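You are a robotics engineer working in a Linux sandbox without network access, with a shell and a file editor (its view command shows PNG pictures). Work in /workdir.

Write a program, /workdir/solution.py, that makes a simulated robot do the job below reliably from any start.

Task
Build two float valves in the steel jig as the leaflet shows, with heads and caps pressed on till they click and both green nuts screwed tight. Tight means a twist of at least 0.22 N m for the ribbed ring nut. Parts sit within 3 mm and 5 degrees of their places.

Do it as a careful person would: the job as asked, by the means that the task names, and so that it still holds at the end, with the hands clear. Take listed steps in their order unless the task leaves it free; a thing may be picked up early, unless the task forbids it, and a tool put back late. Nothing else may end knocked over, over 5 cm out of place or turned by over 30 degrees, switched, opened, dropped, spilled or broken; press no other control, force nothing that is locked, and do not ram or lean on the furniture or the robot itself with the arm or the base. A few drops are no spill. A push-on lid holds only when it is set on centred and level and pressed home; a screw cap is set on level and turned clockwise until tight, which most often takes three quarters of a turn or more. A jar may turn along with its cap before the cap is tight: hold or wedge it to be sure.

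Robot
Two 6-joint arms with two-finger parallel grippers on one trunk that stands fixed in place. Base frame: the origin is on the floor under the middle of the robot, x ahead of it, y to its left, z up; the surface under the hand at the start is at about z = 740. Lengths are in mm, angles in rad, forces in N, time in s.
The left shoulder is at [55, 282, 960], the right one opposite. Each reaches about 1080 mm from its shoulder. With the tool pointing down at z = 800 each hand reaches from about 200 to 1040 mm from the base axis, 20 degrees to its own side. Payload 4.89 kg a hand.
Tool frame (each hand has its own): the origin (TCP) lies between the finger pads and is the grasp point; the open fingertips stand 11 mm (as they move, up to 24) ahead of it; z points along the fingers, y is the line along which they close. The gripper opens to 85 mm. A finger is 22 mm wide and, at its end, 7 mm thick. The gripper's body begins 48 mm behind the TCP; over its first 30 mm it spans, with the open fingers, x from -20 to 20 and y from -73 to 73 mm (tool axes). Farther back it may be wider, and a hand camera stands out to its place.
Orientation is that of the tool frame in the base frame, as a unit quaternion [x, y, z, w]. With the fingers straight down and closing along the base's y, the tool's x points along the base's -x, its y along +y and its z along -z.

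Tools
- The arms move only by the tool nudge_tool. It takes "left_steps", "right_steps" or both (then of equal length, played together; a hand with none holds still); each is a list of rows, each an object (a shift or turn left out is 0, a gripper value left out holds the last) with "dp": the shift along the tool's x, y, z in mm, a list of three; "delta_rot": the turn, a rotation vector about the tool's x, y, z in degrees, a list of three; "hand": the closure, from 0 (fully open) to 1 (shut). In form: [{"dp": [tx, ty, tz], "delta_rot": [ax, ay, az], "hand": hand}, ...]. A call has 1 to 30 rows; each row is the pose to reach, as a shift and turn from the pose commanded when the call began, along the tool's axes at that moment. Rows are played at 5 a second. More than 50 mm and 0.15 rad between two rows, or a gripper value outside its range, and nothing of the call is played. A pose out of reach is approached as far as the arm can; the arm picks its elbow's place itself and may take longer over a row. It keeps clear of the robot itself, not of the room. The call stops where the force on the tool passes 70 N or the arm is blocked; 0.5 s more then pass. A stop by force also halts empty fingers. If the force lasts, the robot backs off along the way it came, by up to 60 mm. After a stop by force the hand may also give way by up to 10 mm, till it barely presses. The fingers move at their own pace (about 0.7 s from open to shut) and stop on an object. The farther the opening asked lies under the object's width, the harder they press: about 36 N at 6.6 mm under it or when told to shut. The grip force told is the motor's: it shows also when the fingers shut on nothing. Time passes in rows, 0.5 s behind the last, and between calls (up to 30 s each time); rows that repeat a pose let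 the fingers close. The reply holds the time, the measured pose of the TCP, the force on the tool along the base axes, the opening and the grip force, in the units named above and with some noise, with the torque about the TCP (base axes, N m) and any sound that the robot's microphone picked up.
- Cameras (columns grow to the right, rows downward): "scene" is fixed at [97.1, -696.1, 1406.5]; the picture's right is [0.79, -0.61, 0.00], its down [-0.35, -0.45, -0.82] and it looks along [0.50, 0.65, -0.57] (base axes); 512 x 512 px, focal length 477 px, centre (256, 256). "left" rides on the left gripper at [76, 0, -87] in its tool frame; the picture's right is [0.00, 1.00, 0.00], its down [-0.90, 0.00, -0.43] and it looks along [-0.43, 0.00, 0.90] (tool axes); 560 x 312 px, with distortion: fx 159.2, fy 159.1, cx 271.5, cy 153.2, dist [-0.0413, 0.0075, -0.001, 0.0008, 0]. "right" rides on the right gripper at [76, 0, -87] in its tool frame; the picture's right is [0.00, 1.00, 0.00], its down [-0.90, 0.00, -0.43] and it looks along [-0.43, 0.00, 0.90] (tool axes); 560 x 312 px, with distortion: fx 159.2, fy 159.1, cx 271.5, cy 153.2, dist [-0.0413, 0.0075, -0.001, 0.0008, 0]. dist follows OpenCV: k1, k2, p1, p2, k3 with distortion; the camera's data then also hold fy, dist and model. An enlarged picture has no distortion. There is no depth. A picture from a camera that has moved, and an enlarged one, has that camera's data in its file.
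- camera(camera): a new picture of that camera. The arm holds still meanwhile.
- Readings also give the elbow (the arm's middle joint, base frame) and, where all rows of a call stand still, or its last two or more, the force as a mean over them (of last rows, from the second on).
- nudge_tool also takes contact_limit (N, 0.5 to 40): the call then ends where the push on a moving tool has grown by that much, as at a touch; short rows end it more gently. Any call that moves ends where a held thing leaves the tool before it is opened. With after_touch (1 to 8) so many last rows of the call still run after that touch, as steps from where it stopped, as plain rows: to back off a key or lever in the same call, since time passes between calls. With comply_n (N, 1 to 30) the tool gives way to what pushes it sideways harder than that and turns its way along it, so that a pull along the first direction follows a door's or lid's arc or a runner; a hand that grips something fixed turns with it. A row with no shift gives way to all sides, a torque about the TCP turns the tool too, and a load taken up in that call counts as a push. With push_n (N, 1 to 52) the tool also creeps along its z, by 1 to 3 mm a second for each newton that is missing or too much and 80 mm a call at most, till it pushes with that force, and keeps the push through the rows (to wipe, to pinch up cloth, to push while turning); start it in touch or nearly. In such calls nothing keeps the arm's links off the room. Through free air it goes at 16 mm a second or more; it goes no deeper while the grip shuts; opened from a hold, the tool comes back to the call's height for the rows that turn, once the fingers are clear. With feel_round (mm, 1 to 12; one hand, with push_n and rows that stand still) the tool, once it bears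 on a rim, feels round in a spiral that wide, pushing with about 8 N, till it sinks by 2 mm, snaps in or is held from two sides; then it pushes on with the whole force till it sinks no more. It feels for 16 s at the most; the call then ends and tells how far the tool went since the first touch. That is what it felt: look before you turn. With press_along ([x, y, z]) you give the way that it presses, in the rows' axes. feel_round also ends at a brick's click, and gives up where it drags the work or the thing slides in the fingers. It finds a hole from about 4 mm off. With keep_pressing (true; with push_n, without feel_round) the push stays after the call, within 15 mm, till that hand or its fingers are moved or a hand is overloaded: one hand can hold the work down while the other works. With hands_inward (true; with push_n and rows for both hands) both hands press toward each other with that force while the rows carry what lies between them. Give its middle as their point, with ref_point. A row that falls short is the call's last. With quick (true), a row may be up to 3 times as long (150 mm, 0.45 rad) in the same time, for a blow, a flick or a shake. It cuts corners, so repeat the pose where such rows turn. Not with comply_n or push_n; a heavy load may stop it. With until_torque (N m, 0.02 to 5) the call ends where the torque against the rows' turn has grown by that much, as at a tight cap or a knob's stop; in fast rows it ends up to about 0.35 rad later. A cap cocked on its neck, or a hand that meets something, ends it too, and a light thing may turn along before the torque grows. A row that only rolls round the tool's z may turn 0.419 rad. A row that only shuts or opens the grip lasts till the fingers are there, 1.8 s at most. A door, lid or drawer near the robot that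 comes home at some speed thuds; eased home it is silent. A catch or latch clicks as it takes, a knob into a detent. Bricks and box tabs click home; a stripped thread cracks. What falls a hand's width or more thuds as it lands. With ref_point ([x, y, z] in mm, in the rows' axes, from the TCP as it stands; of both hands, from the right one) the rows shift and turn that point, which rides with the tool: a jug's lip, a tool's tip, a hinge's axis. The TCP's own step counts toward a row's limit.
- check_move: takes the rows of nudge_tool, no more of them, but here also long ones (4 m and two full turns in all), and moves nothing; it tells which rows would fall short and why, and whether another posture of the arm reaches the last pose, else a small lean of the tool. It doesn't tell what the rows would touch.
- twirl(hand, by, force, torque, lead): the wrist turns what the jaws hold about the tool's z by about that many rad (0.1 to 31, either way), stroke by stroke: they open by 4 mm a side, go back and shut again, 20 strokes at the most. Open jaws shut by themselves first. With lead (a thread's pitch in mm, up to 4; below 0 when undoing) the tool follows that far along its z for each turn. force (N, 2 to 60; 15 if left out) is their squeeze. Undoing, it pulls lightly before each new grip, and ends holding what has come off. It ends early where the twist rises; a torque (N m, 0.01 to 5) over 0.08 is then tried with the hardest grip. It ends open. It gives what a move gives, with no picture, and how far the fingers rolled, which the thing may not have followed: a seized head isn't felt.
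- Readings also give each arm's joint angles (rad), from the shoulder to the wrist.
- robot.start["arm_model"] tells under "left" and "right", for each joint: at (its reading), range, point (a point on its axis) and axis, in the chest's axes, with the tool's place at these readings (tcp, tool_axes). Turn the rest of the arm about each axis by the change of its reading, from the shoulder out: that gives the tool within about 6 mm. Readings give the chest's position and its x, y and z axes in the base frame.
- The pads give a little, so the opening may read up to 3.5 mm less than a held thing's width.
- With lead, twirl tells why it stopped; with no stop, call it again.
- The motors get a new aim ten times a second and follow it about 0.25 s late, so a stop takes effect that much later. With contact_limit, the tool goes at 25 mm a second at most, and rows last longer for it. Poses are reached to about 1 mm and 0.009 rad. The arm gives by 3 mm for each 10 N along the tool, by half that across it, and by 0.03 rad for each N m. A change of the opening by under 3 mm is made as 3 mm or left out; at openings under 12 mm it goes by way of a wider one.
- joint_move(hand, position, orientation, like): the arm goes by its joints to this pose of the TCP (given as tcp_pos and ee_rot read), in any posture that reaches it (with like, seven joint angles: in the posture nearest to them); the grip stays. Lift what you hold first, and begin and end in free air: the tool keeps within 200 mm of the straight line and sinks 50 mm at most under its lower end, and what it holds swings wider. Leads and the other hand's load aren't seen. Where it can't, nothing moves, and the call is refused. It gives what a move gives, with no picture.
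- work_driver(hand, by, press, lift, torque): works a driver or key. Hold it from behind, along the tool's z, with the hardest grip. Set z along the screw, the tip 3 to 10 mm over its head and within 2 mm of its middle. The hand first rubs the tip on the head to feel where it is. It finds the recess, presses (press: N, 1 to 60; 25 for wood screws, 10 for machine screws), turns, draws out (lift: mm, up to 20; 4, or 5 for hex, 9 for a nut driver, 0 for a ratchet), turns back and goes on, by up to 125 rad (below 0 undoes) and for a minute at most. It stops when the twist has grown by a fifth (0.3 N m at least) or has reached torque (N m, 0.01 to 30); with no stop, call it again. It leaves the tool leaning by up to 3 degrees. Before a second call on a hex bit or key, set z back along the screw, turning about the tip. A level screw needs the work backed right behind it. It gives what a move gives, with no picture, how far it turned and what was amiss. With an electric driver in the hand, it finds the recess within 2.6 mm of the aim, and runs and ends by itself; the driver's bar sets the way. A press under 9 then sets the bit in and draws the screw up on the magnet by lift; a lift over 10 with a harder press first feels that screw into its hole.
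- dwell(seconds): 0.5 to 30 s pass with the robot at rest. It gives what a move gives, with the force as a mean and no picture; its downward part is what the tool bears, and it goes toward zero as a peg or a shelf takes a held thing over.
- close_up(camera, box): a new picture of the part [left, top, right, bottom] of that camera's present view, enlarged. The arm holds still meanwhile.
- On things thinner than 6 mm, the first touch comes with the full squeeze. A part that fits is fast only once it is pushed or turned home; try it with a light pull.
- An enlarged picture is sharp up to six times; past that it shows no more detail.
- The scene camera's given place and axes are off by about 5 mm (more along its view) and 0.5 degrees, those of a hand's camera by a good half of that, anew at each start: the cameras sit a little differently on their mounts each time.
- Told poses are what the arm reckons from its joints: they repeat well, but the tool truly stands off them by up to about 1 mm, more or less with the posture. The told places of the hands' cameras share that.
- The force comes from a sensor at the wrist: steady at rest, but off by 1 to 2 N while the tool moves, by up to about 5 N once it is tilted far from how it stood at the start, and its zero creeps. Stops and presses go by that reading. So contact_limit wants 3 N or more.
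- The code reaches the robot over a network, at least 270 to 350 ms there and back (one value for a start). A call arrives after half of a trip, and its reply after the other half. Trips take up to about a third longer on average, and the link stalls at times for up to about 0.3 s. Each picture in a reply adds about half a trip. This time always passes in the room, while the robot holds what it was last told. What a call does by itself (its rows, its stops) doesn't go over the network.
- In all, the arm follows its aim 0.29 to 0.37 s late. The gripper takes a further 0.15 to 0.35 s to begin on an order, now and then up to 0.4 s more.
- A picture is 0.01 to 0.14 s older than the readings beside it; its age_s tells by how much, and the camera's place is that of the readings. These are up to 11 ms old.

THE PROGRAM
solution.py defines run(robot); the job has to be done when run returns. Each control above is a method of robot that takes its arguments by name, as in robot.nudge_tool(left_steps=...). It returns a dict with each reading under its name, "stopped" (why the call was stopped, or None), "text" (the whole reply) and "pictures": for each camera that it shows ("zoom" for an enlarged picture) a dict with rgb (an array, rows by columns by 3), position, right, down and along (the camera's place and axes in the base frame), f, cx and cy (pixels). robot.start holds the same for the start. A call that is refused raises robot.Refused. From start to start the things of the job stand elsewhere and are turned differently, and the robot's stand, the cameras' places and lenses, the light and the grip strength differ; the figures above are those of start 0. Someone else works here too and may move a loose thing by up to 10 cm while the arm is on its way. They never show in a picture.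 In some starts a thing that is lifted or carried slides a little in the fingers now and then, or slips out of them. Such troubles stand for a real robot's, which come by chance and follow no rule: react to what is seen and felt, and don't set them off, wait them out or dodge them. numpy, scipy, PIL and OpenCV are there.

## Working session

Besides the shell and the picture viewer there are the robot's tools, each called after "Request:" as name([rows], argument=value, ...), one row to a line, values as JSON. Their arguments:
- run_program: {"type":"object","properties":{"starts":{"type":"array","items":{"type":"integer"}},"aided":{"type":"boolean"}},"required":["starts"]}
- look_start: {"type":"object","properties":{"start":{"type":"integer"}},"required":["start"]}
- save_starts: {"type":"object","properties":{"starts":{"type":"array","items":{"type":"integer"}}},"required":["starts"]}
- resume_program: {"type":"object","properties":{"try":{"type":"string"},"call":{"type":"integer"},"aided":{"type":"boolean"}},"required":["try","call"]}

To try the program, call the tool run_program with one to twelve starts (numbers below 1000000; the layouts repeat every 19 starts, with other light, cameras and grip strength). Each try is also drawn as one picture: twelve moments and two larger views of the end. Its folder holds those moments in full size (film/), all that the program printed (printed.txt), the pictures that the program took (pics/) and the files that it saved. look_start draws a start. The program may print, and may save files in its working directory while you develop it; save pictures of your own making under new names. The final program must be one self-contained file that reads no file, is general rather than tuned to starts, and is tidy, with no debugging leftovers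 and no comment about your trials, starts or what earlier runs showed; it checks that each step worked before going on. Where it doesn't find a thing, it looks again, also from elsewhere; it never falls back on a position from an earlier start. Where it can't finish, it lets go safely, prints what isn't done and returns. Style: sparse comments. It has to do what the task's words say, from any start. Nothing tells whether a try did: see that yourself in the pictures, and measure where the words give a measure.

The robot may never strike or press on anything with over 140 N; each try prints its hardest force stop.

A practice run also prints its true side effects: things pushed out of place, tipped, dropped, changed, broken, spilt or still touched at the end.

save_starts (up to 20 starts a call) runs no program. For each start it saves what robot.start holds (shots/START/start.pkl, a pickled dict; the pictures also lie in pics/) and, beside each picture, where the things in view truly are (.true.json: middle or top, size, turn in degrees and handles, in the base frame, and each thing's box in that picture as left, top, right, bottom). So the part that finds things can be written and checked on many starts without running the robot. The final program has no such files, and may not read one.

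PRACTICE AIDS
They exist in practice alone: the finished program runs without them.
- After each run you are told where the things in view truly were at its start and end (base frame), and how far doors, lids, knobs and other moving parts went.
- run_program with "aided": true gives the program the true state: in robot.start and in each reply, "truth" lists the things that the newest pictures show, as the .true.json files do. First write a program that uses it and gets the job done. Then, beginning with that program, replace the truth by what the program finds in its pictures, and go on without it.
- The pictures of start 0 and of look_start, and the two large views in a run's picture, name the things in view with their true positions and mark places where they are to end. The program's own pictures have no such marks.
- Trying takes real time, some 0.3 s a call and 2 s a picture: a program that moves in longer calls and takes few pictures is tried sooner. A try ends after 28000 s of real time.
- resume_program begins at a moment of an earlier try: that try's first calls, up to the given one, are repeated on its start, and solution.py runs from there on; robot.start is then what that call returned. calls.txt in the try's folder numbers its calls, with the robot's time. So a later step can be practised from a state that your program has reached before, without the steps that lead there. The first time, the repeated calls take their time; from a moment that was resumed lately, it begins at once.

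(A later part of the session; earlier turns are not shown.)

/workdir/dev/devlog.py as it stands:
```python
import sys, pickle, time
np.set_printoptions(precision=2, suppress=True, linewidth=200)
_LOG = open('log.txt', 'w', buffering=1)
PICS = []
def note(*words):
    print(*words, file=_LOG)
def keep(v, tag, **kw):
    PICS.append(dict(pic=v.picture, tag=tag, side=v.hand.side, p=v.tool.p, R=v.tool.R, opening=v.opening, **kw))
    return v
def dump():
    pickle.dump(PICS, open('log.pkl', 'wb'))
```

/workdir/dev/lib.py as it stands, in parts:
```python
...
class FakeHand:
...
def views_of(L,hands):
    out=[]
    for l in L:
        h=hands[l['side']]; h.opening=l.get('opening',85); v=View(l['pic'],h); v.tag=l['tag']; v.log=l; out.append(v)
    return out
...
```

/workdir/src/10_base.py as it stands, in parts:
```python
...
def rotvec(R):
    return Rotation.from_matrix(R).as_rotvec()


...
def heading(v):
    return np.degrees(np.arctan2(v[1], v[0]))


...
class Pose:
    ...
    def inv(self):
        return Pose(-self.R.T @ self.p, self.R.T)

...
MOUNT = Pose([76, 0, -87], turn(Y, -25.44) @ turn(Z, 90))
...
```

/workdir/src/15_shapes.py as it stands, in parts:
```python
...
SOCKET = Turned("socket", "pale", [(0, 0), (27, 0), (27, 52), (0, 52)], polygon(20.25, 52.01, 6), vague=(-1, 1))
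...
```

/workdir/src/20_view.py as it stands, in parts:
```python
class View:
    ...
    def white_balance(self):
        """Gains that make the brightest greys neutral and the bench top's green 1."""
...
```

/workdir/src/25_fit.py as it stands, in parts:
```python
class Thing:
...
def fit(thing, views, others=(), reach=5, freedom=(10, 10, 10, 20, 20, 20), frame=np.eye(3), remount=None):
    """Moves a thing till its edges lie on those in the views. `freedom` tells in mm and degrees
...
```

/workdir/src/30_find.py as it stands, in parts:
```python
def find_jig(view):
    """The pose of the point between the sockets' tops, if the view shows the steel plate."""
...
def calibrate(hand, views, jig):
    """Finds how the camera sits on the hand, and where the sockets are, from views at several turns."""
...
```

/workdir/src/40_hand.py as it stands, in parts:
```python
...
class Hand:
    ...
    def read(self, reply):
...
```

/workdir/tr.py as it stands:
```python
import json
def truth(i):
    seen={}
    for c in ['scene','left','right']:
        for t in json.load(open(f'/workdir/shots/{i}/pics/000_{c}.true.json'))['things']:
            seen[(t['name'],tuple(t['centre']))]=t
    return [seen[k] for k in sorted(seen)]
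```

```bash
cd /workdir && cat runs/021_start*/log.txt && cat > /tmp/s.py <<'E'
exec(open('/workdir/dev/lib.py').read())
for st in (19,33):
    hands={s:FakeHand(s) for s in ('left','right')}
    V=views_of(pickle.load(open(f'/workdir/runs/021_start{st}/log.pkl','rb')),hands)
    for s,h in hands.items():
        mid=[v for v in V if v.hand is h and v.tag=='mid'][0]; h.balance=mid.white_balance(); jig=find_jig(mid)
        C=[v for v in V if v.hand is h and v.tag=='cal']; N=[v for v in V if v.hand is h and v.tag=='near']
        for name,W in (('high',C),('high-no260',C[2:]),('all',C+N)):
            h.mount=MOUNT; t=calibrate(h,W,jig)
            res=[]
            for v in N:
                k=Thing(SOCKET,t.pose@Pose([0,h.sign*60,-52])); p0=k.pose.p.copy(); fit(k,[v],reach=2.5,freedom=(10,10,10,.01,.01,.01)); res.append(k.pose.p-p0)
            print(st,s,name,t.pose.p,'%.2f sup %.2f'%(heading(t.pose.R[:,0]),t.support),h.mount.p-MOUNT.p,np.degrees(rotvec((MOUNT.inv()@h.mount).R)),*res)
E
python /tmp/s.py
```

```text
[609.82 -41.03 800.  ]
right [610.35 -39.18 801.29] -0.2741273017164476 0.6613615838836122 [ 0.25  0.65 -3.76] [-0.14  0.13  0.19]
[610.36 -40.57 800.  ]
left [610.21 -38.22 800.33] -0.21382045579692865 0.6451267038114787 [ 1.04  3.72 -5.09] [-0.1  -0.13  0.09]
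[611.43 -39.55 800.  ]
right [610.48 -41.01 801.32] -0.18245042734358735 0.6450782408060054 [2.09 0.21 2.7 ] [-0.19 -0.41 -0.02]
[609.2  -39.11 800.  ]
left [609.4  -41.2  799.67] -0.006474558858152744 0.6458593307517203 [0.57 0.09 5.66] [-0.13 -0.15  0.02]
19 left high [610.21 -38.22 800.33] -0.21 sup 0.65 [ 1.04  3.72 -5.09] [-0.1  -0.13  0.09] [-0.14 -0.26 -0.15] [ 0.01 -0.01 -0.07] [-0.33  0.05  0.37]
19 left high-no260 [610.21 -38.22 800.33] -0.20 sup 0.66 [ 0.99  3.53 -5.11] [-0.09 -0.09  0.09] [-0.19 -0.3  -0.16] [ 0.05 -0.08 -0.08] [-0.25  0.07  0.36]
19 left all [610.19 -38.22 800.32] -0.03 sup 0.65 [ 1.31  3.38 -4.94] [-0.16 -0.04 -0.06] [ 0.02 -0.14 -0.21] [ 0.09 -0.06 -0.13] [-0.07 -0.09  0.32]
19 right high [610.35 -39.18 801.29] -0.27 sup 0.66 [ 0.25  0.65 -3.76] [-0.14  0.13  0.19] [-0.04  0.42 -0.02] [ 0.06 -0.03  0.02] [0.49 0.06 0.07]
19 right high-no260 [610.34 -39.16 801.28] -0.21 sup 0.68 [ 0.21 -0.05 -3.76] [-0.13  0.28  0.15] [-0.35  0.37 -0.04] [ 0.   -0.29  0.03] [0.65 0.06 0.06]
19 right all [610.36 -39.11 801.29] -0.12 sup 0.65 [ 0.09  0.7  -3.86] [-0.1   0.15  0.04] [-0.08  0.27  0.03] [-0.04  0.04  0.06] [0.16 0.08 0.11]
33 left high [609.4  -41.2  799.67] -0.01 sup 0.65 [0.57 0.09 5.66] [-0.13 -0.15  0.02] [ 0.02  0.16 -0.02] [-0.06 -0.25  0.08] [ 0.25 -0.18 -0.14]
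33 left high-no260 [609.39 -41.23 799.68] -0.16 sup 0.68 [0.23 1.29 5.51] [-0.05 -0.43  0.08] [0.27 0.05 0.03] [-0.06  0.18  0.1 ] [-0.31  0.02 -0.13]
33 left all [609.39 -41.23 799.67] -0.13 sup 0.65 [0.29 0.54 5.53] [-0.07 -0.26  0.11] [0.01 0.05 0.01] [-0.04 -0.1   0.1 ] [-0.01 -0.01 -0.11]
33 right high [610.48 -41.01 801.32] -0.18 sup 0.65 [2.09 0.21 2.7 ] [-0.19 -0.41 -0.02] [ 0.26  0.01 -0.27] [ 0.02  0.15 -0.05] [ 0.02 -0.15  0.14]
33 right high-no260 [610.48 -40.99 801.32] -0.14 sup 0.67 [ 1.39 -0.47  2.36] [-0.02 -0.25 -0.02] [-0.03 -0.36 -0.27] [ 0.3  -0.11  0.01] [0.23 0.16 0.21]
33 right all [610.48 -40.99 801.33] -0.07 sup 0.65 [ 1.91 -0.18  2.6 ] [-0.15 -0.31 -0.11] [ 0.04 -0.11 -0.26] [-0.01  0.03 -0.03] [-0.   -0.08  0.17]
```

```bash
cd /workdir && (cat src/*.py dev/devlog.py; echo "NEAR=False"; cat dev/p_survey.py) > solution.py
```

```text
(no output)
```

Request:
run_program(starts=[20,21,22,23,24,25,26,27,28])

```text
start 20: the program crashed; ended at 66 s after 46 calls; force stops 0; side effects: none; picture: runs/022_start20/film.png
truly, at the start (base frame, mm): riser tube middle [767.0, 437.0, 757.0], turned -179.0 degrees; height collar middle [646.0, 179.0, 758.0], turned 97.0 degrees; float guard middle [768.0, 188.0, 764.0], turned -90.0 degrees; ring float middle [766.0, 67.0, 771.0], turned -52.0 degrees; inlet filter middle [632.0, 64.0, 768.0], turned -7.0 degrees; rubber diaphragm middle [604.0, 355.0, 747.0], turned 160.0 degrees; pilot insert middle [595.0, 216.0, 759.0], turned -90.0 degrees; riser tube middle [778.0, -243.0, 831.0], turned 75.0 degrees; height collar middle [679.0, -355.0, 758.0], turned -92.0 degrees; float guard middle [796.0, -338.0, 764.0], turned 6.0 degrees; ring float middle [790.0, -472.0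, 771.0], turned 101.0 degrees; inlet filter middle [669.0, -525.0, 748.0], turned 1.0 degrees; rubber diaphragm middle [607.0, -270.0, 759.0], turned -149.0 degrees; pilot insert middle [620.0, -329.0, 759.0], turned 75.0 degrees; spout head middle [680.0, 106.0, 772.0], turned -90.0 degrees; ribbed ring nut middle [656.0, 284.0, 754.0], turned 132.0 degrees
truly, at the end (base frame, mm): riser tube middle [767.0, 437.0, 757.0], turned -179.0 degrees; height collar middle [646.0, 179.0, 758.0], turned 97.0 degrees; float guard middle [768.0, 188.0, 764.0], turned -90.0 degrees; ring float middle [766.0, 67.0, 771.0], turned -52.0 degrees; inlet filter middle [632.0, 64.0, 768.0], turned -7.0 degrees; rubber diaphragm middle [604.0, 355.0, 747.0], turned 160.0 degrees; pilot insert middle [595.0, 216.0, 759.0], turned -90.0 degrees; riser tube middle [778.0, -243.0, 831.0], turned 75.0 degrees; height collar middle [679.0, -355.0, 758.0], turned -92.0 degrees; float guard middle [796.0, -338.0, 764.0], turned 6.0 degrees; ring float middle [790.0, -472.0, 771.0], turned 101.0 degrees; inlet filter middle [669.0, -525.0, 748.0], turned 1.0 degrees; rubber diaphragm middle [607.0, -270.0, 759.0], turned -149.0 degrees; pilot insert middle [620.0, -329.0, 759.0], turned 75.0 degrees; spout head middle [680.0, 106.0, 772.0], turned -90.0 degrees; ribbed ring nut middle [656.0, 284.0, 754.0], turned 132.0 degrees
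Traceback (most recent call last):
  File "solution.py", line 802, in run
    try: run2(robot)
         ~~~~^^^^^^^
  File "solution.py", line 814, in run2
    A.move(Pose(jig.p-h*T[:,2],T),rest=2)
    ~~~~~~^^^^^^^^^^^^^^^^^^^^^^^^^^^^^^^
  File "solution.py", line 733, in move
    poses = self.route(goals, step)
  File "solution.py", line 716, in route
    raise Trouble(f"the {self.side} arm can't reach {goal.p.round()}")
<run_path>.Trouble: the left arm can't reach [724. -87. 958.]

start 21: the program ran to its end; ended at 112 s after 80 calls; force stops 0; side effects: none; picture: runs/022_start21/film.png
truly, at the start (base frame, mm): riser tube middle [891.0, 341.0, 757.0], turned 89.0 degrees; height collar middle [656.0, 221.0, 758.0], turned 166.0 degrees; float guard middle [718.0, 238.0, 764.0], turned -90.0 degrees; ring float middle [718.0, 150.0, 771.0], turned -90.0 degrees; inlet filter middle [571.0, 158.0, 768.0], turned -22.0 degrees; rubber diaphragm middle [520.0, 343.0, 753.0], turned 101.0 degrees; pilot insert middle [545.0, 266.0, 759.0], turned -90.0 degrees; riser tube middle [750.0, -242.0, 831.0], turned 19.0 degrees; height collar middle [603.0, -314.0, 758.0], turned 19.0 degrees; float guard middle [718.0, -312.0, 764.0], turned -90.0 degrees; ring float middle [735.0, -422.0, 771.0], turned 162.0 degrees; inlet filter middle [461.0, -335.0, 748.0], turned 109.0 degrees; rubber diaphragm middle [489.0, -224.0, 751.0], turned 89.0 degrees; pilot insert middle [577.0, -392.0, 759.0], turned -1.0 degrees; spout head middle [642.0, 361.0, 762.0], turned 116.0 degrees; ribbed ring nut middle [508.0, 103.0, 752.0], turned -178.0 degrees
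truly, at the end (base frame, mm): riser tube middle [891.0, 341.0, 757.0], turned 89.0 degrees; height collar middle [656.0, 221.0, 758.0], turned 166.0 degrees; float guard middle [718.0, 238.0, 764.0], turned -90.0 degrees; ring float middle [718.0, 150.0, 771.0], turned -90.0 degrees; inlet filter middle [571.0, 158.0, 768.0], turned -22.0 degrees; rubber diaphragm middle [520.0, 343.0, 753.0], turned 101.0 degrees; pilot insert middle [545.0, 266.0, 759.0], turned -90.0 degrees; riser tube middle [750.0, -242.0, 831.0], turned 19.0 degrees; height collar middle [603.0, -314.0, 758.0], turned 19.0 degrees; float guard middle [718.0, -312.0, 764.0], turned -90.0 degrees; ring float middle [735.0, -422.0, 771.0], turned 162.0 degrees; inlet filter middle [461.0, -335.0, 748.0], turned 109.0 degrees; rubber diaphragm middle [489.0, -224.0, 751.0], turned 89.0 degrees; pilot insert middle [577.0, -392.0, 759.0], turned -1.0 degrees; spout head middle [642.0, 361.0, 762.0], turned 116.0 degrees; ribbed ring nut middle [508.0, 103.0, 752.0], turned -178.0 degrees

start 22: the program ran to its end; ended at 111 s after 80 calls; force stops 0; side effects: none; picture: runs/022_start22/film.png
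truly, at the start (base frame, mm): riser tube middle [718.0, 323.0, 833.0], turned -90.0 degrees; height collar middle [630.0, 240.0, 758.0], turned -90.0 degrees; float guard middle [718.0, 238.0, 764.0], turned -90.0 degrees; ring float middle [739.0, 154.0, 771.0], turned 83.0 degrees; inlet filter middle [543.0, 115.0, 768.0], turned -116.0 degrees; rubber diaphragm middle [468.0, 307.0, 747.0], turned 93.0 degrees; pilot insert middle [545.0, 266.0, 759.0], turned -90.0 degrees; riser tube middle [817.0, -219.0, 809.0], turned 88.0 degrees; height collar middle [630.0, -310.0, 758.0], turned -90.0 degrees; float guard middle [751.0, -305.0, 764.0], turned -111.0 degrees; ring float middle [718.0, -400.0, 771.0], turned -90.0 degrees; inlet filter middle [531.0, -431.0, 768.0], turned 162.0 degrees; rubber diaphragm middle [531.0, -200.0, 756.0], turned 90.0 degrees; pilot insert middle [545.0, -284.0, 759.0], turned -90.0 degrees; spout head middle [619.0, 108.0, 762.0], turned -99.0 degrees; ribbed ring nut middle [649.0, 345.0, 754.0], turned 166.0 degrees
truly, at the end (base frame, mm): riser tube middle [718.0, 323.0, 833.0], turned -90.0 degrees; height collar middle [630.0, 240.0, 758.0], turned -90.0 degrees; float guard middle [718.0, 238.0, 764.0], turned -90.0 degrees; ring float middle [739.0, 154.0, 771.0], turned 83.0 degrees; inlet filter middle [543.0, 115.0, 768.0], turned -116.0 degrees; rubber diaphragm middle [468.0, 307.0, 747.0], turned 93.0 degrees; pilot insert middle [545.0, 266.0, 759.0], turned -90.0 degrees; riser tube middle [817.0, -219.0, 809.0], turned 88.0 degrees; height collar middle [630.0, -310.0, 758.0], turned -90.0 degrees; float guard middle [751.0, -305.0, 764.0], turned -111.0 degrees; ring float middle [718.0, -400.0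, 771.0], turned -90.0 degrees; inlet filter middle [531.0, -431.0, 768.0], turned 162.0 degrees; rubber diaphragm middle [531.0, -200.0, 756.0], turned 90.0 degrees; pilot insert middle [545.0, -284.0, 759.0], turned -90.0 degrees; spout head middle [619.0, 108.0, 762.0], turned -99.0 degrees; ribbed ring nut middle [649.0, 345.0, 754.0], turned 166.0 degrees

start 23: the program crashed; ended at 42 s after 33 calls; force stops 0; side effects: none; picture: runs/022_start23/film.png
truly, at the start (base frame, mm): riser tube middle [801.0, 319.0, 831.0], turned -23.0 degrees; height collar middle [680.0, 240.0, 758.0], turned -90.0 degrees; float guard middle [821.0, 228.0, 762.0], turned -148.0 degrees; ring float middle [806.0, 132.0, 771.0], turned 144.0 degrees; inlet filter middle [729.0, 132.0, 768.0], turned 1.0 degrees; rubber diaphragm middle [547.0, 333.0, 752.0], turned -78.0 degrees; pilot insert middle [595.0, 266.0, 759.0], turned -90.0 degrees; riser tube middle [801.0, -260.0, 831.0], turned -72.0 degrees; height collar middle [669.0, -334.0, 758.0], turned -173.0 degrees; float guard middle [752.0, -330.0, 764.0], turned 1.0 degrees; ring float middle [827.0, -349.0, 768.0], turned -85.0 degrees; inlet filter middle [540.0, -469.0, 748.0], turned 147.0 degrees; rubber diaphragm middle [595.0, -222.0, 759.0], turned -90.0 degrees; pilot insert middle [595.0, -284.0, 759.0], turned -90.0 degrees; spout head middle [680.0, 156.0, 772.0], turned -90.0 degrees; ribbed ring nut middle [680.0, 320.0, 754.0], turned -90.0 degrees
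truly, at the end (base frame, mm): riser tube middle [801.0, 319.0, 831.0], turned -23.0 degrees; height collar middle [680.0, 240.0, 758.0], turned -90.0 degrees; float guard middle [821.0, 228.0, 762.0], turned -148.0 degrees; ring float middle [806.0, 132.0, 771.0], turned 144.0 degrees; inlet filter middle [729.0, 132.0, 768.0], turned 1.0 degrees; rubber diaphragm middle [547.0, 333.0, 752.0], turned -78.0 degrees; pilot insert middle [595.0, 266.0, 759.0], turned -90.0 degrees; riser tube middle [801.0, -260.0, 831.0], turned -72.0 degrees; height collar middle [669.0, -334.0, 758.0], turned -173.0 degrees; float guard middle [752.0, -330.0, 764.0], turned 1.0 degrees; ring float middle [827.0, -349.0, 768.0], turned -85.0 degrees; inlet filter middle [540.0, -469.0, 748.0], turned 147.0 degrees; rubber diaphragm middle [595.0, -222.0, 759.0], turned -90.0 degrees; pilot insert middle [595.0, -284.0, 759.0], turned -90.0 degrees; spout head middle [680.0, 156.0, 772.0], turned -90.0 degrees; ribbed ring nut middle [680.0, 320.0, 754.0], turned -90.0 degrees
Traceback (most recent call last):
  File "solution.py", line 802, in run
    try: run2(robot)
         ~~~~^^^^^^^
  File "solution.py", line 824, in run2
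    A.move(Pose([jig.p[0]+dx,jig.p[1]+A.sign*dy,1010+20*(i==2)],DOWN),rest=2); keep(A.snap([135,22,409,175]),'survey')
    ~~~~~~^^^^^^^^^^^^^^^^^^^^^^^^^^^^^^^^^^^^^^^^^^^^^^^^^^^^^^^^^^^^^^^^^^^
  File "solution.py", line 733, in move
    poses = self.route(goals, step)
  File "solution.py", line 716, in route
    raise Trouble(f"the {self.side} arm can't reach {goal.p.round()}")
<run_path>.Trouble: the right arm can't reach [ 876. -151. 1030.]

start 24: the program crashed; ended at 42 s after 33 calls; force stops 0; side effects: none; picture: runs/022_start24/film.png
truly, at the start (base frame, mm): riser tube middle [800.0, 398.0, 831.0], turned -147.0 degrees; height collar middle [654.0, 301.0, 758.0], turned 104.0 degrees; float guard middle [768.0, 288.0, 764.0], turned -90.0 degrees; ring float middle [803.0, 192.0, 771.0], turned -72.0 degrees; inlet filter middle [522.0, 222.0, 748.0], turned -78.0 degrees; rubber diaphragm middle [590.0, 436.0, 747.0], turned 66.0 degrees; pilot insert middle [595.0, 316.0, 759.0], turned -90.0 degrees; riser tube middle [807.0, -174.0, 831.0], turned -3.0 degrees; height collar middle [681.0, -215.0, 758.0], turned 0.0 degrees; float guard middle [821.0, -267.0, 762.0], turned 37.0 degrees; ring float middle [802.0, -378.0, 771.0], turned 74.0 degrees; inlet filter middle [629.0, -416.0, 748.0], turned -176.0 degrees; rubber diaphragm middle [595.0, -172.0, 759.0], turned -90.0 degrees; pilot insert middle [595.0, -234.0, 759.0], turned -90.0 degrees; spout head middle [666.0, 151.0, 765.0], turned 90.0 degrees; ribbed ring nut middle [656.0, 380.0, 754.0], turned -16.0 degrees
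truly, at the end (base frame, mm): riser tube middle [800.0, 398.0, 831.0], turned -147.0 degrees; height collar middle [654.0, 301.0, 758.0], turned 104.0 degrees; float guard middle [768.0, 288.0, 764.0], turned -90.0 degrees; ring float middle [803.0, 192.0, 771.0], turned -72.0 degrees; inlet filter middle [522.0, 222.0, 748.0], turned -78.0 degrees; rubber diaphragm middle [590.0, 436.0, 747.0], turned 66.0 degrees; pilot insert middle [595.0, 316.0, 759.0], turned -90.0 degrees; riser tube middle [807.0, -174.0, 831.0], turned -3.0 degrees; height collar middle [681.0, -215.0, 758.0], turned 0.0 degrees; float guard middle [821.0, -267.0, 762.0], turned 37.0 degrees; ring float middle [802.0, -378.0, 771.0], turned 74.0 degrees; inlet filter middle [629.0, -416.0, 748.0], turned -176.0 degrees; rubber diaphragm middle [595.0, -172.0, 759.0], turned -90.0 degrees; pilot insert middle [595.0, -234.0, 759.0], turned -90.0 degrees; spout head middle [666.0, 151.0, 765.0], turned 90.0 degrees; ribbed ring nut middle [656.0, 380.0, 754.0], turned -16.0 degrees
Traceback (most recent call last):
  File "solution.py", line 802, in run
    try: run2(robot)
         ~~~~^^^^^^^
  File "solution.py", line 824, in run2
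    A.move(Pose([jig.p[0]+dx,jig.p[1]+A.sign*dy,1010+20*(i==2)],DOWN),rest=2); keep(A.snap([135,22,409,175]),'survey')
    ~~~~~~^^^^^^^^^^^^^^^^^^^^^^^^^^^^^^^^^^^^^^^^^^^^^^^^^^^^^^^^^^^^^^^^^^^
  File "solution.py", line 733, in move
    poses = self.route(goals, step)
  File "solution.py", line 716, in route
    raise Trouble(f"the {self.side} arm can't reach {goal.p.round()}")
<run_path>.Trouble: the right arm can't reach [ 874. -100. 1030.]

start 25: the program crashed; ended at 101 s after 73 calls; force stops 0; side effects: none; picture: runs/022_start25/film.png
truly, at the start (base frame, mm): riser tube middle [760.0, 444.0, 757.0], turned 162.0 degrees; height collar middle [628.0, 203.0, 758.0], turned -120.0 degrees; float guard middle [718.0, 188.0, 764.0], turned -90.0 degrees; ring float middle [720.0, 72.0, 771.0], turned -118.0 degrees; inlet filter middle [491.0, 108.0, 762.0], turned -149.0 degrees; rubber diaphragm middle [491.0, 285.0, 751.0], turned 63.0 degrees; pilot insert middle [561.0, 237.0, 759.0], turned 134.0 degrees; riser tube middle [750.0, -284.0, 831.0], turned -84.0 degrees; height collar middle [630.0, -360.0, 758.0], turned -90.0 degrees; float guard middle [718.0, -362.0, 764.0], turned -90.0 degrees; ring float middle [702.0, -480.0, 771.0], turned 90.0 degrees; inlet filter middle [502.0, -400.0, 768.0], turned -127.0 degrees; rubber diaphragm middle [545.0, -272.0, 759.0], turned -90.0 degrees; pilot insert middle [545.0, -334.0, 759.0], turned -90.0 degrees; spout head middle [630.0, 106.0, 772.0], turned -90.0 degrees; ribbed ring nut middle [630.0, 270.0, 754.0], turned -90.0 degrees
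truly, at the end (base frame, mm): riser tube middle [760.0, 444.0, 757.0], turned 162.0 degrees; height collar middle [628.0, 203.0, 758.0], turned -120.0 degrees; float guard middle [718.0, 188.0, 764.0], turned -90.0 degrees; ring float middle [720.0, 72.0, 771.0], turned -118.0 degrees; inlet filter middle [491.0, 108.0, 762.0], turned -149.0 degrees; rubber diaphragm middle [491.0, 285.0, 751.0], turned 63.0 degrees; pilot insert middle [561.0, 237.0, 759.0], turned 134.0 degrees; riser tube middle [750.0, -284.0, 831.0], turned -84.0 degrees; height collar middle [630.0, -360.0, 758.0], turned -90.0 degrees; float guard middle [718.0, -362.0, 764.0], turned -90.0 degrees; ring float middle [702.0, -480.0, 771.0], turned 90.0 degrees; inlet filter middle [502.0, -400.0, 768.0], turned -127.0 degrees; rubber diaphragm middle [545.0, -272.0, 759.0], turned -90.0 degrees; pilot insert middle [545.0, -334.0, 759.0], turned -90.0 degrees; spout head middle [630.0, 106.0, 772.0], turned -90.0 degrees; ribbed ring nut middle [630.0, 270.0, 754.0], turned -90.0 degrees
Traceback (most recent call last):
  File "solution.py", line 802, in run
    try: run2(robot)
         ~~~~^^^^^^^
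  File "solution.py", line 824, in run2
    A.move(Pose([jig.p[0]+dx,jig.p[1]+A.sign*dy,1010+20*(i==2)],DOWN),rest=2); keep(A.snap([135,22,409,175]),'survey')
    ~~~~~~^^^^^^^^^^^^^^^^^^^^^^^^^^^^^^^^^^^^^^^^^^^^^^^^^^^^^^^^^^^^^^^^^^^
  File "solution.py", line 733, in move
    poses = self.route(goals, step)
  File "solution.py", line 716, in route
    raise Trouble(f"the {self.side} arm can't reach {goal.p.round()}")
<run_path>.Trouble: the left arm can't reach [ 827.   19. 1030.]

start 26: the program crashed; ended at 99 s after 73 calls; force stops 0; side effects: none; picture: runs/022_start26/film.png
truly, at the start (base frame, mm): riser tube middle [757.0, 292.0, 831.0], turned -19.0 degrees; height collar middle [630.0, 190.0, 758.0], turned -90.0 degrees; float guard middle [772.0, 193.0, 762.0], turned -59.0 degrees; ring float middle [705.0, 85.0, 771.0], turned -119.0 degrees; inlet filter middle [541.0, 21.0, 748.0], turned -15.0 degrees; rubber diaphragm middle [462.0, 279.0, 747.0], turned 7.0 degrees; pilot insert middle [545.0, 216.0, 759.0], turned -90.0 degrees; riser tube middle [709.0, -252.0, 831.0], turned -176.0 degrees; height collar middle [644.0, -355.0, 758.0], turned -92.0 degrees; float guard middle [716.0, -355.0, 764.0], turned -106.0 degrees; ring float middle [766.0, -494.0, 769.0], turned 17.0 degrees; inlet filter middle [491.0, -432.0, 762.0], turned 149.0 degrees; rubber diaphragm middle [560.0, -241.0, 756.0], turned 69.0 degrees; pilot insert middle [559.0, -326.0, 759.0], turned -92.0 degrees; spout head middle [630.0, 106.0, 772.0], turned -90.0 degrees; ribbed ring nut middle [616.0, 313.0, 754.0], turned -37.0 degrees
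truly, at the end (base frame, mm): riser tube middle [757.0, 292.0, 831.0], turned -19.0 degrees; height collar middle [630.0, 190.0, 758.0], turned -90.0 degrees; float guard middle [772.0, 193.0, 762.0], turned -59.0 degrees; ring float middle [705.0, 85.0, 771.0], turned -119.0 degrees; inlet filter middle [541.0, 21.0, 748.0], turned -15.0 degrees; rubber diaphragm middle [462.0, 279.0, 747.0], turned 7.0 degrees; pilot insert middle [545.0, 216.0, 759.0], turned -90.0 degrees; riser tube middle [709.0, -252.0, 831.0], turned -176.0 degrees; height collar middle [644.0, -355.0, 758.0], turned -92.0 degrees; float guard middle [716.0, -355.0, 764.0], turned -106.0 degrees; ring float middle [766.0, -494.0, 769.0], turned 17.0 degrees; inlet filter middle [491.0, -432.0, 762.0], turned 149.0 degrees; rubber diaphragm middle [560.0, -241.0, 756.0], turned 69.0 degrees; pilot insert middle [559.0, -326.0, 759.0], turned -92.0 degrees; spout head middle [630.0, 106.0, 772.0], turned -90.0 degrees; ribbed ring nut middle [616.0, 313.0, 754.0], turned -37.0 degrees
Traceback (most recent call last):
  File "solution.py", line 802, in run
    try: run2(robot)
         ~~~~^^^^^^^
  File "solution.py", line 824, in run2
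    A.move(Pose([jig.p[0]+dx,jig.p[1]+A.sign*dy,1010+20*(i==2)],DOWN),rest=2); keep(A.snap([135,22,409,175]),'survey')
    ~~~~~~^^^^^^^^^^^^^^^^^^^^^^^^^^^^^^^^^^^^^^^^^^^^^^^^^^^^^^^^^^^^^^^^^^^
  File "solution.py", line 733, in move
    poses = self.route(goals, step)
  File "solution.py", line 716, in route
    raise Trouble(f"the {self.side} arm can't reach {goal.p.round()}")
<run_path>.Trouble: the left arm can't reach [ 829.   20. 1030.]

start 27: the program crashed; ended at 67 s after 46 calls; force stops 0; side effects: none; picture: runs/022_start27/film.png
truly, at the start (base frame, mm): riser tube middle [768.0, 326.0, 825.0], turned 33.0 degrees; height collar middle [680.0, 190.0, 758.0], turned -90.0 degrees; float guard middle [799.0, 188.0, 764.0], turned -56.0 degrees; ring float middle [808.0, 51.0, 769.0], turned 70.0 degrees; inlet filter middle [701.0, 34.0, 756.0], turned 174.0 degrees; rubber diaphragm middle [568.0, 350.0, 747.0], turned 160.0 degrees; pilot insert middle [595.0, 216.0, 759.0], turned -90.0 degrees; riser tube middle [729.0, -252.0, 831.0], turned 145.0 degrees; height collar middle [680.0, -360.0, 758.0], turned -90.0 degrees; float guard middle [771.0, -342.0, 764.0], turned 22.0 degrees; ring float middle [748.0, -446.0, 771.0], turned 165.0 degrees; inlet filter middle [556.0, -456.0, 768.0], turned -83.0 degrees; rubber diaphragm middle [566.0, -247.0, 753.0], turned 138.0 degrees; pilot insert middle [595.0, -334.0, 759.0], turned -90.0 degrees; spout head middle [680.0, 106.0, 772.0], turned -90.0 degrees; ribbed ring nut middle [672.0, 315.0, 753.0], turned -166.0 degrees
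truly, at the end (base frame, mm): riser tube middle [768.0, 326.0, 825.0], turned 33.0 degrees; height collar middle [680.0, 190.0, 758.0], turned -90.0 degrees; float guard middle [799.0, 188.0, 764.0], turned -56.0 degrees; ring float middle [808.0, 51.0, 769.0], turned 70.0 degrees; inlet filter middle [701.0, 34.0, 756.0], turned 174.0 degrees; rubber diaphragm middle [568.0, 350.0, 747.0], turned 160.0 degrees; pilot insert middle [595.0, 216.0, 759.0], turned -90.0 degrees; riser tube middle [729.0, -252.0, 831.0], turned 145.0 degrees; height collar middle [680.0, -360.0, 758.0], turned -90.0 degrees; float guard middle [771.0, -342.0, 764.0], turned 22.0 degrees; ring float middle [748.0, -446.0, 771.0], turned 165.0 degrees; inlet filter middle [556.0, -456.0, 768.0], turned -83.0 degrees; rubber diaphragm middle [566.0, -247.0, 753.0], turned 138.0 degrees; pilot insert middle [595.0, -334.0, 759.0], turned -90.0 degrees; spout head middle [680.0, 106.0, 772.0], turned -90.0 degrees; ribbed ring nut middle [672.0, 315.0, 753.0], turned -166.0 degrees
Traceback (most recent call last):
  File "solution.py", line 802, in run
    try: run2(robot)
         ~~~~^^^^^^^
  File "solution.py", line 814, in run2
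    A.move(Pose(jig.p-h*T[:,2],T),rest=2)
    ~~~~~~^^^^^^^^^^^^^^^^^^^^^^^^^^^^^^^
  File "solution.py", line 733, in move
    poses = self.route(goals, step)
  File "solution.py", line 716, in route
    raise Trouble(f"the {self.side} arm can't reach {goal.p.round()}")
<run_path>.Trouble: the left arm can't reach [723. -95. 958.]

start 28: the program crashed; ended at 100 s after 73 calls; force stops 0; side effects: none; picture: runs/022_start28/film.png
truly, at the start (base frame, mm): riser tube middle [827.0, 160.0, 757.0], turned -128.0 degrees; height collar middle [644.0, 196.0, 758.0], turned 103.0 degrees; float guard middle [723.0, 182.0, 764.0], turned -90.0 degrees; ring float middle [739.0, 66.0, 771.0], turned -133.0 degrees; inlet filter middle [564.0, 68.0, 768.0], turned -43.0 degrees; rubber diaphragm middle [506.0, 340.0, 747.0], turned 40.0 degrees; pilot insert middle [577.0, 209.0, 759.0], turned 173.0 degrees; riser tube middle [718.0, -277.0, 833.0], turned -90.0 degrees; height collar middle [600.0, -358.0, 758.0], turned -74.0 degrees; float guard middle [694.0, -370.0, 764.0], turned -171.0 degrees; ring float middle [775.0, -445.0, 769.0], turned -1.0 degrees; inlet filter middle [504.0, -451.0, 768.0], turned 11.0 degrees; rubber diaphragm middle [569.0, -278.0, 756.0], turned -158.0 degrees; pilot insert middle [545.0, -334.0, 759.0], turned -90.0 degrees; spout head middle [635.0, 100.0, 772.0], turned -90.0 degrees; ribbed ring nut middle [624.0, 309.0, 753.0], turned 59.0 degrees
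truly, at the end (base frame, mm): riser tube middle [827.0, 160.0, 757.0], turned -128.0 degrees; height collar middle [644.0, 196.0, 758.0], turned 103.0 degrees; float guard middle [723.0, 182.0, 764.0], turned -90.0 degrees; ring float middle [739.0, 66.0, 771.0], turned -133.0 degrees; inlet filter middle [564.0, 68.0, 768.0], turned -43.0 degrees; rubber diaphragm middle [506.0, 340.0, 747.0], turned 40.0 degrees; pilot insert middle [577.0, 209.0, 759.0], turned 173.0 degrees; riser tube middle [718.0, -277.0, 833.0], turned -90.0 degrees; height collar middle [600.0, -358.0, 758.0], turned -74.0 degrees; float guard middle [694.0, -370.0, 764.0], turned -171.0 degrees; ring float middle [775.0, -445.0, 769.0], turned -1.0 degrees; inlet filter middle [504.0, -451.0, 768.0], turned 11.0 degrees; rubber diaphragm middle [569.0, -278.0, 756.0], turned -158.0 degrees; pilot insert middle [545.0, -334.0, 759.0], turned -90.0 degrees; spout head middle [635.0, 100.0, 772.0], turned -90.0 degrees; ribbed ring nut middle [624.0, 309.0, 753.0], turned 59.0 degrees
Traceback (most recent call last):
  File "solution.py", line 802, in run
    try: run2(robot)
         ~~~~^^^^^^^
  File "solution.py", line 824, in run2
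    A.move(Pose([jig.p[0]+dx,jig.p[1]+A.sign*dy,1010+20*(i==2)],DOWN),rest=2); keep(A.snap([135,22,409,175]),'survey')
    ~~~~~~^^^^^^^^^^^^^^^^^^^^^^^^^^^^^^^^^^^^^^^^^^^^^^^^^^^^^^^^^^^^^^^^^^^
  File "solution.py", line 733, in move
    poses = self.route(goals, step)
  File "solution.py", line 716, in route
    raise Trouble(f"the {self.side} arm can't reach {goal.p.round()}")
<run_path>.Trouble: the left arm can't reach [ 829.   23. 1030.]
```

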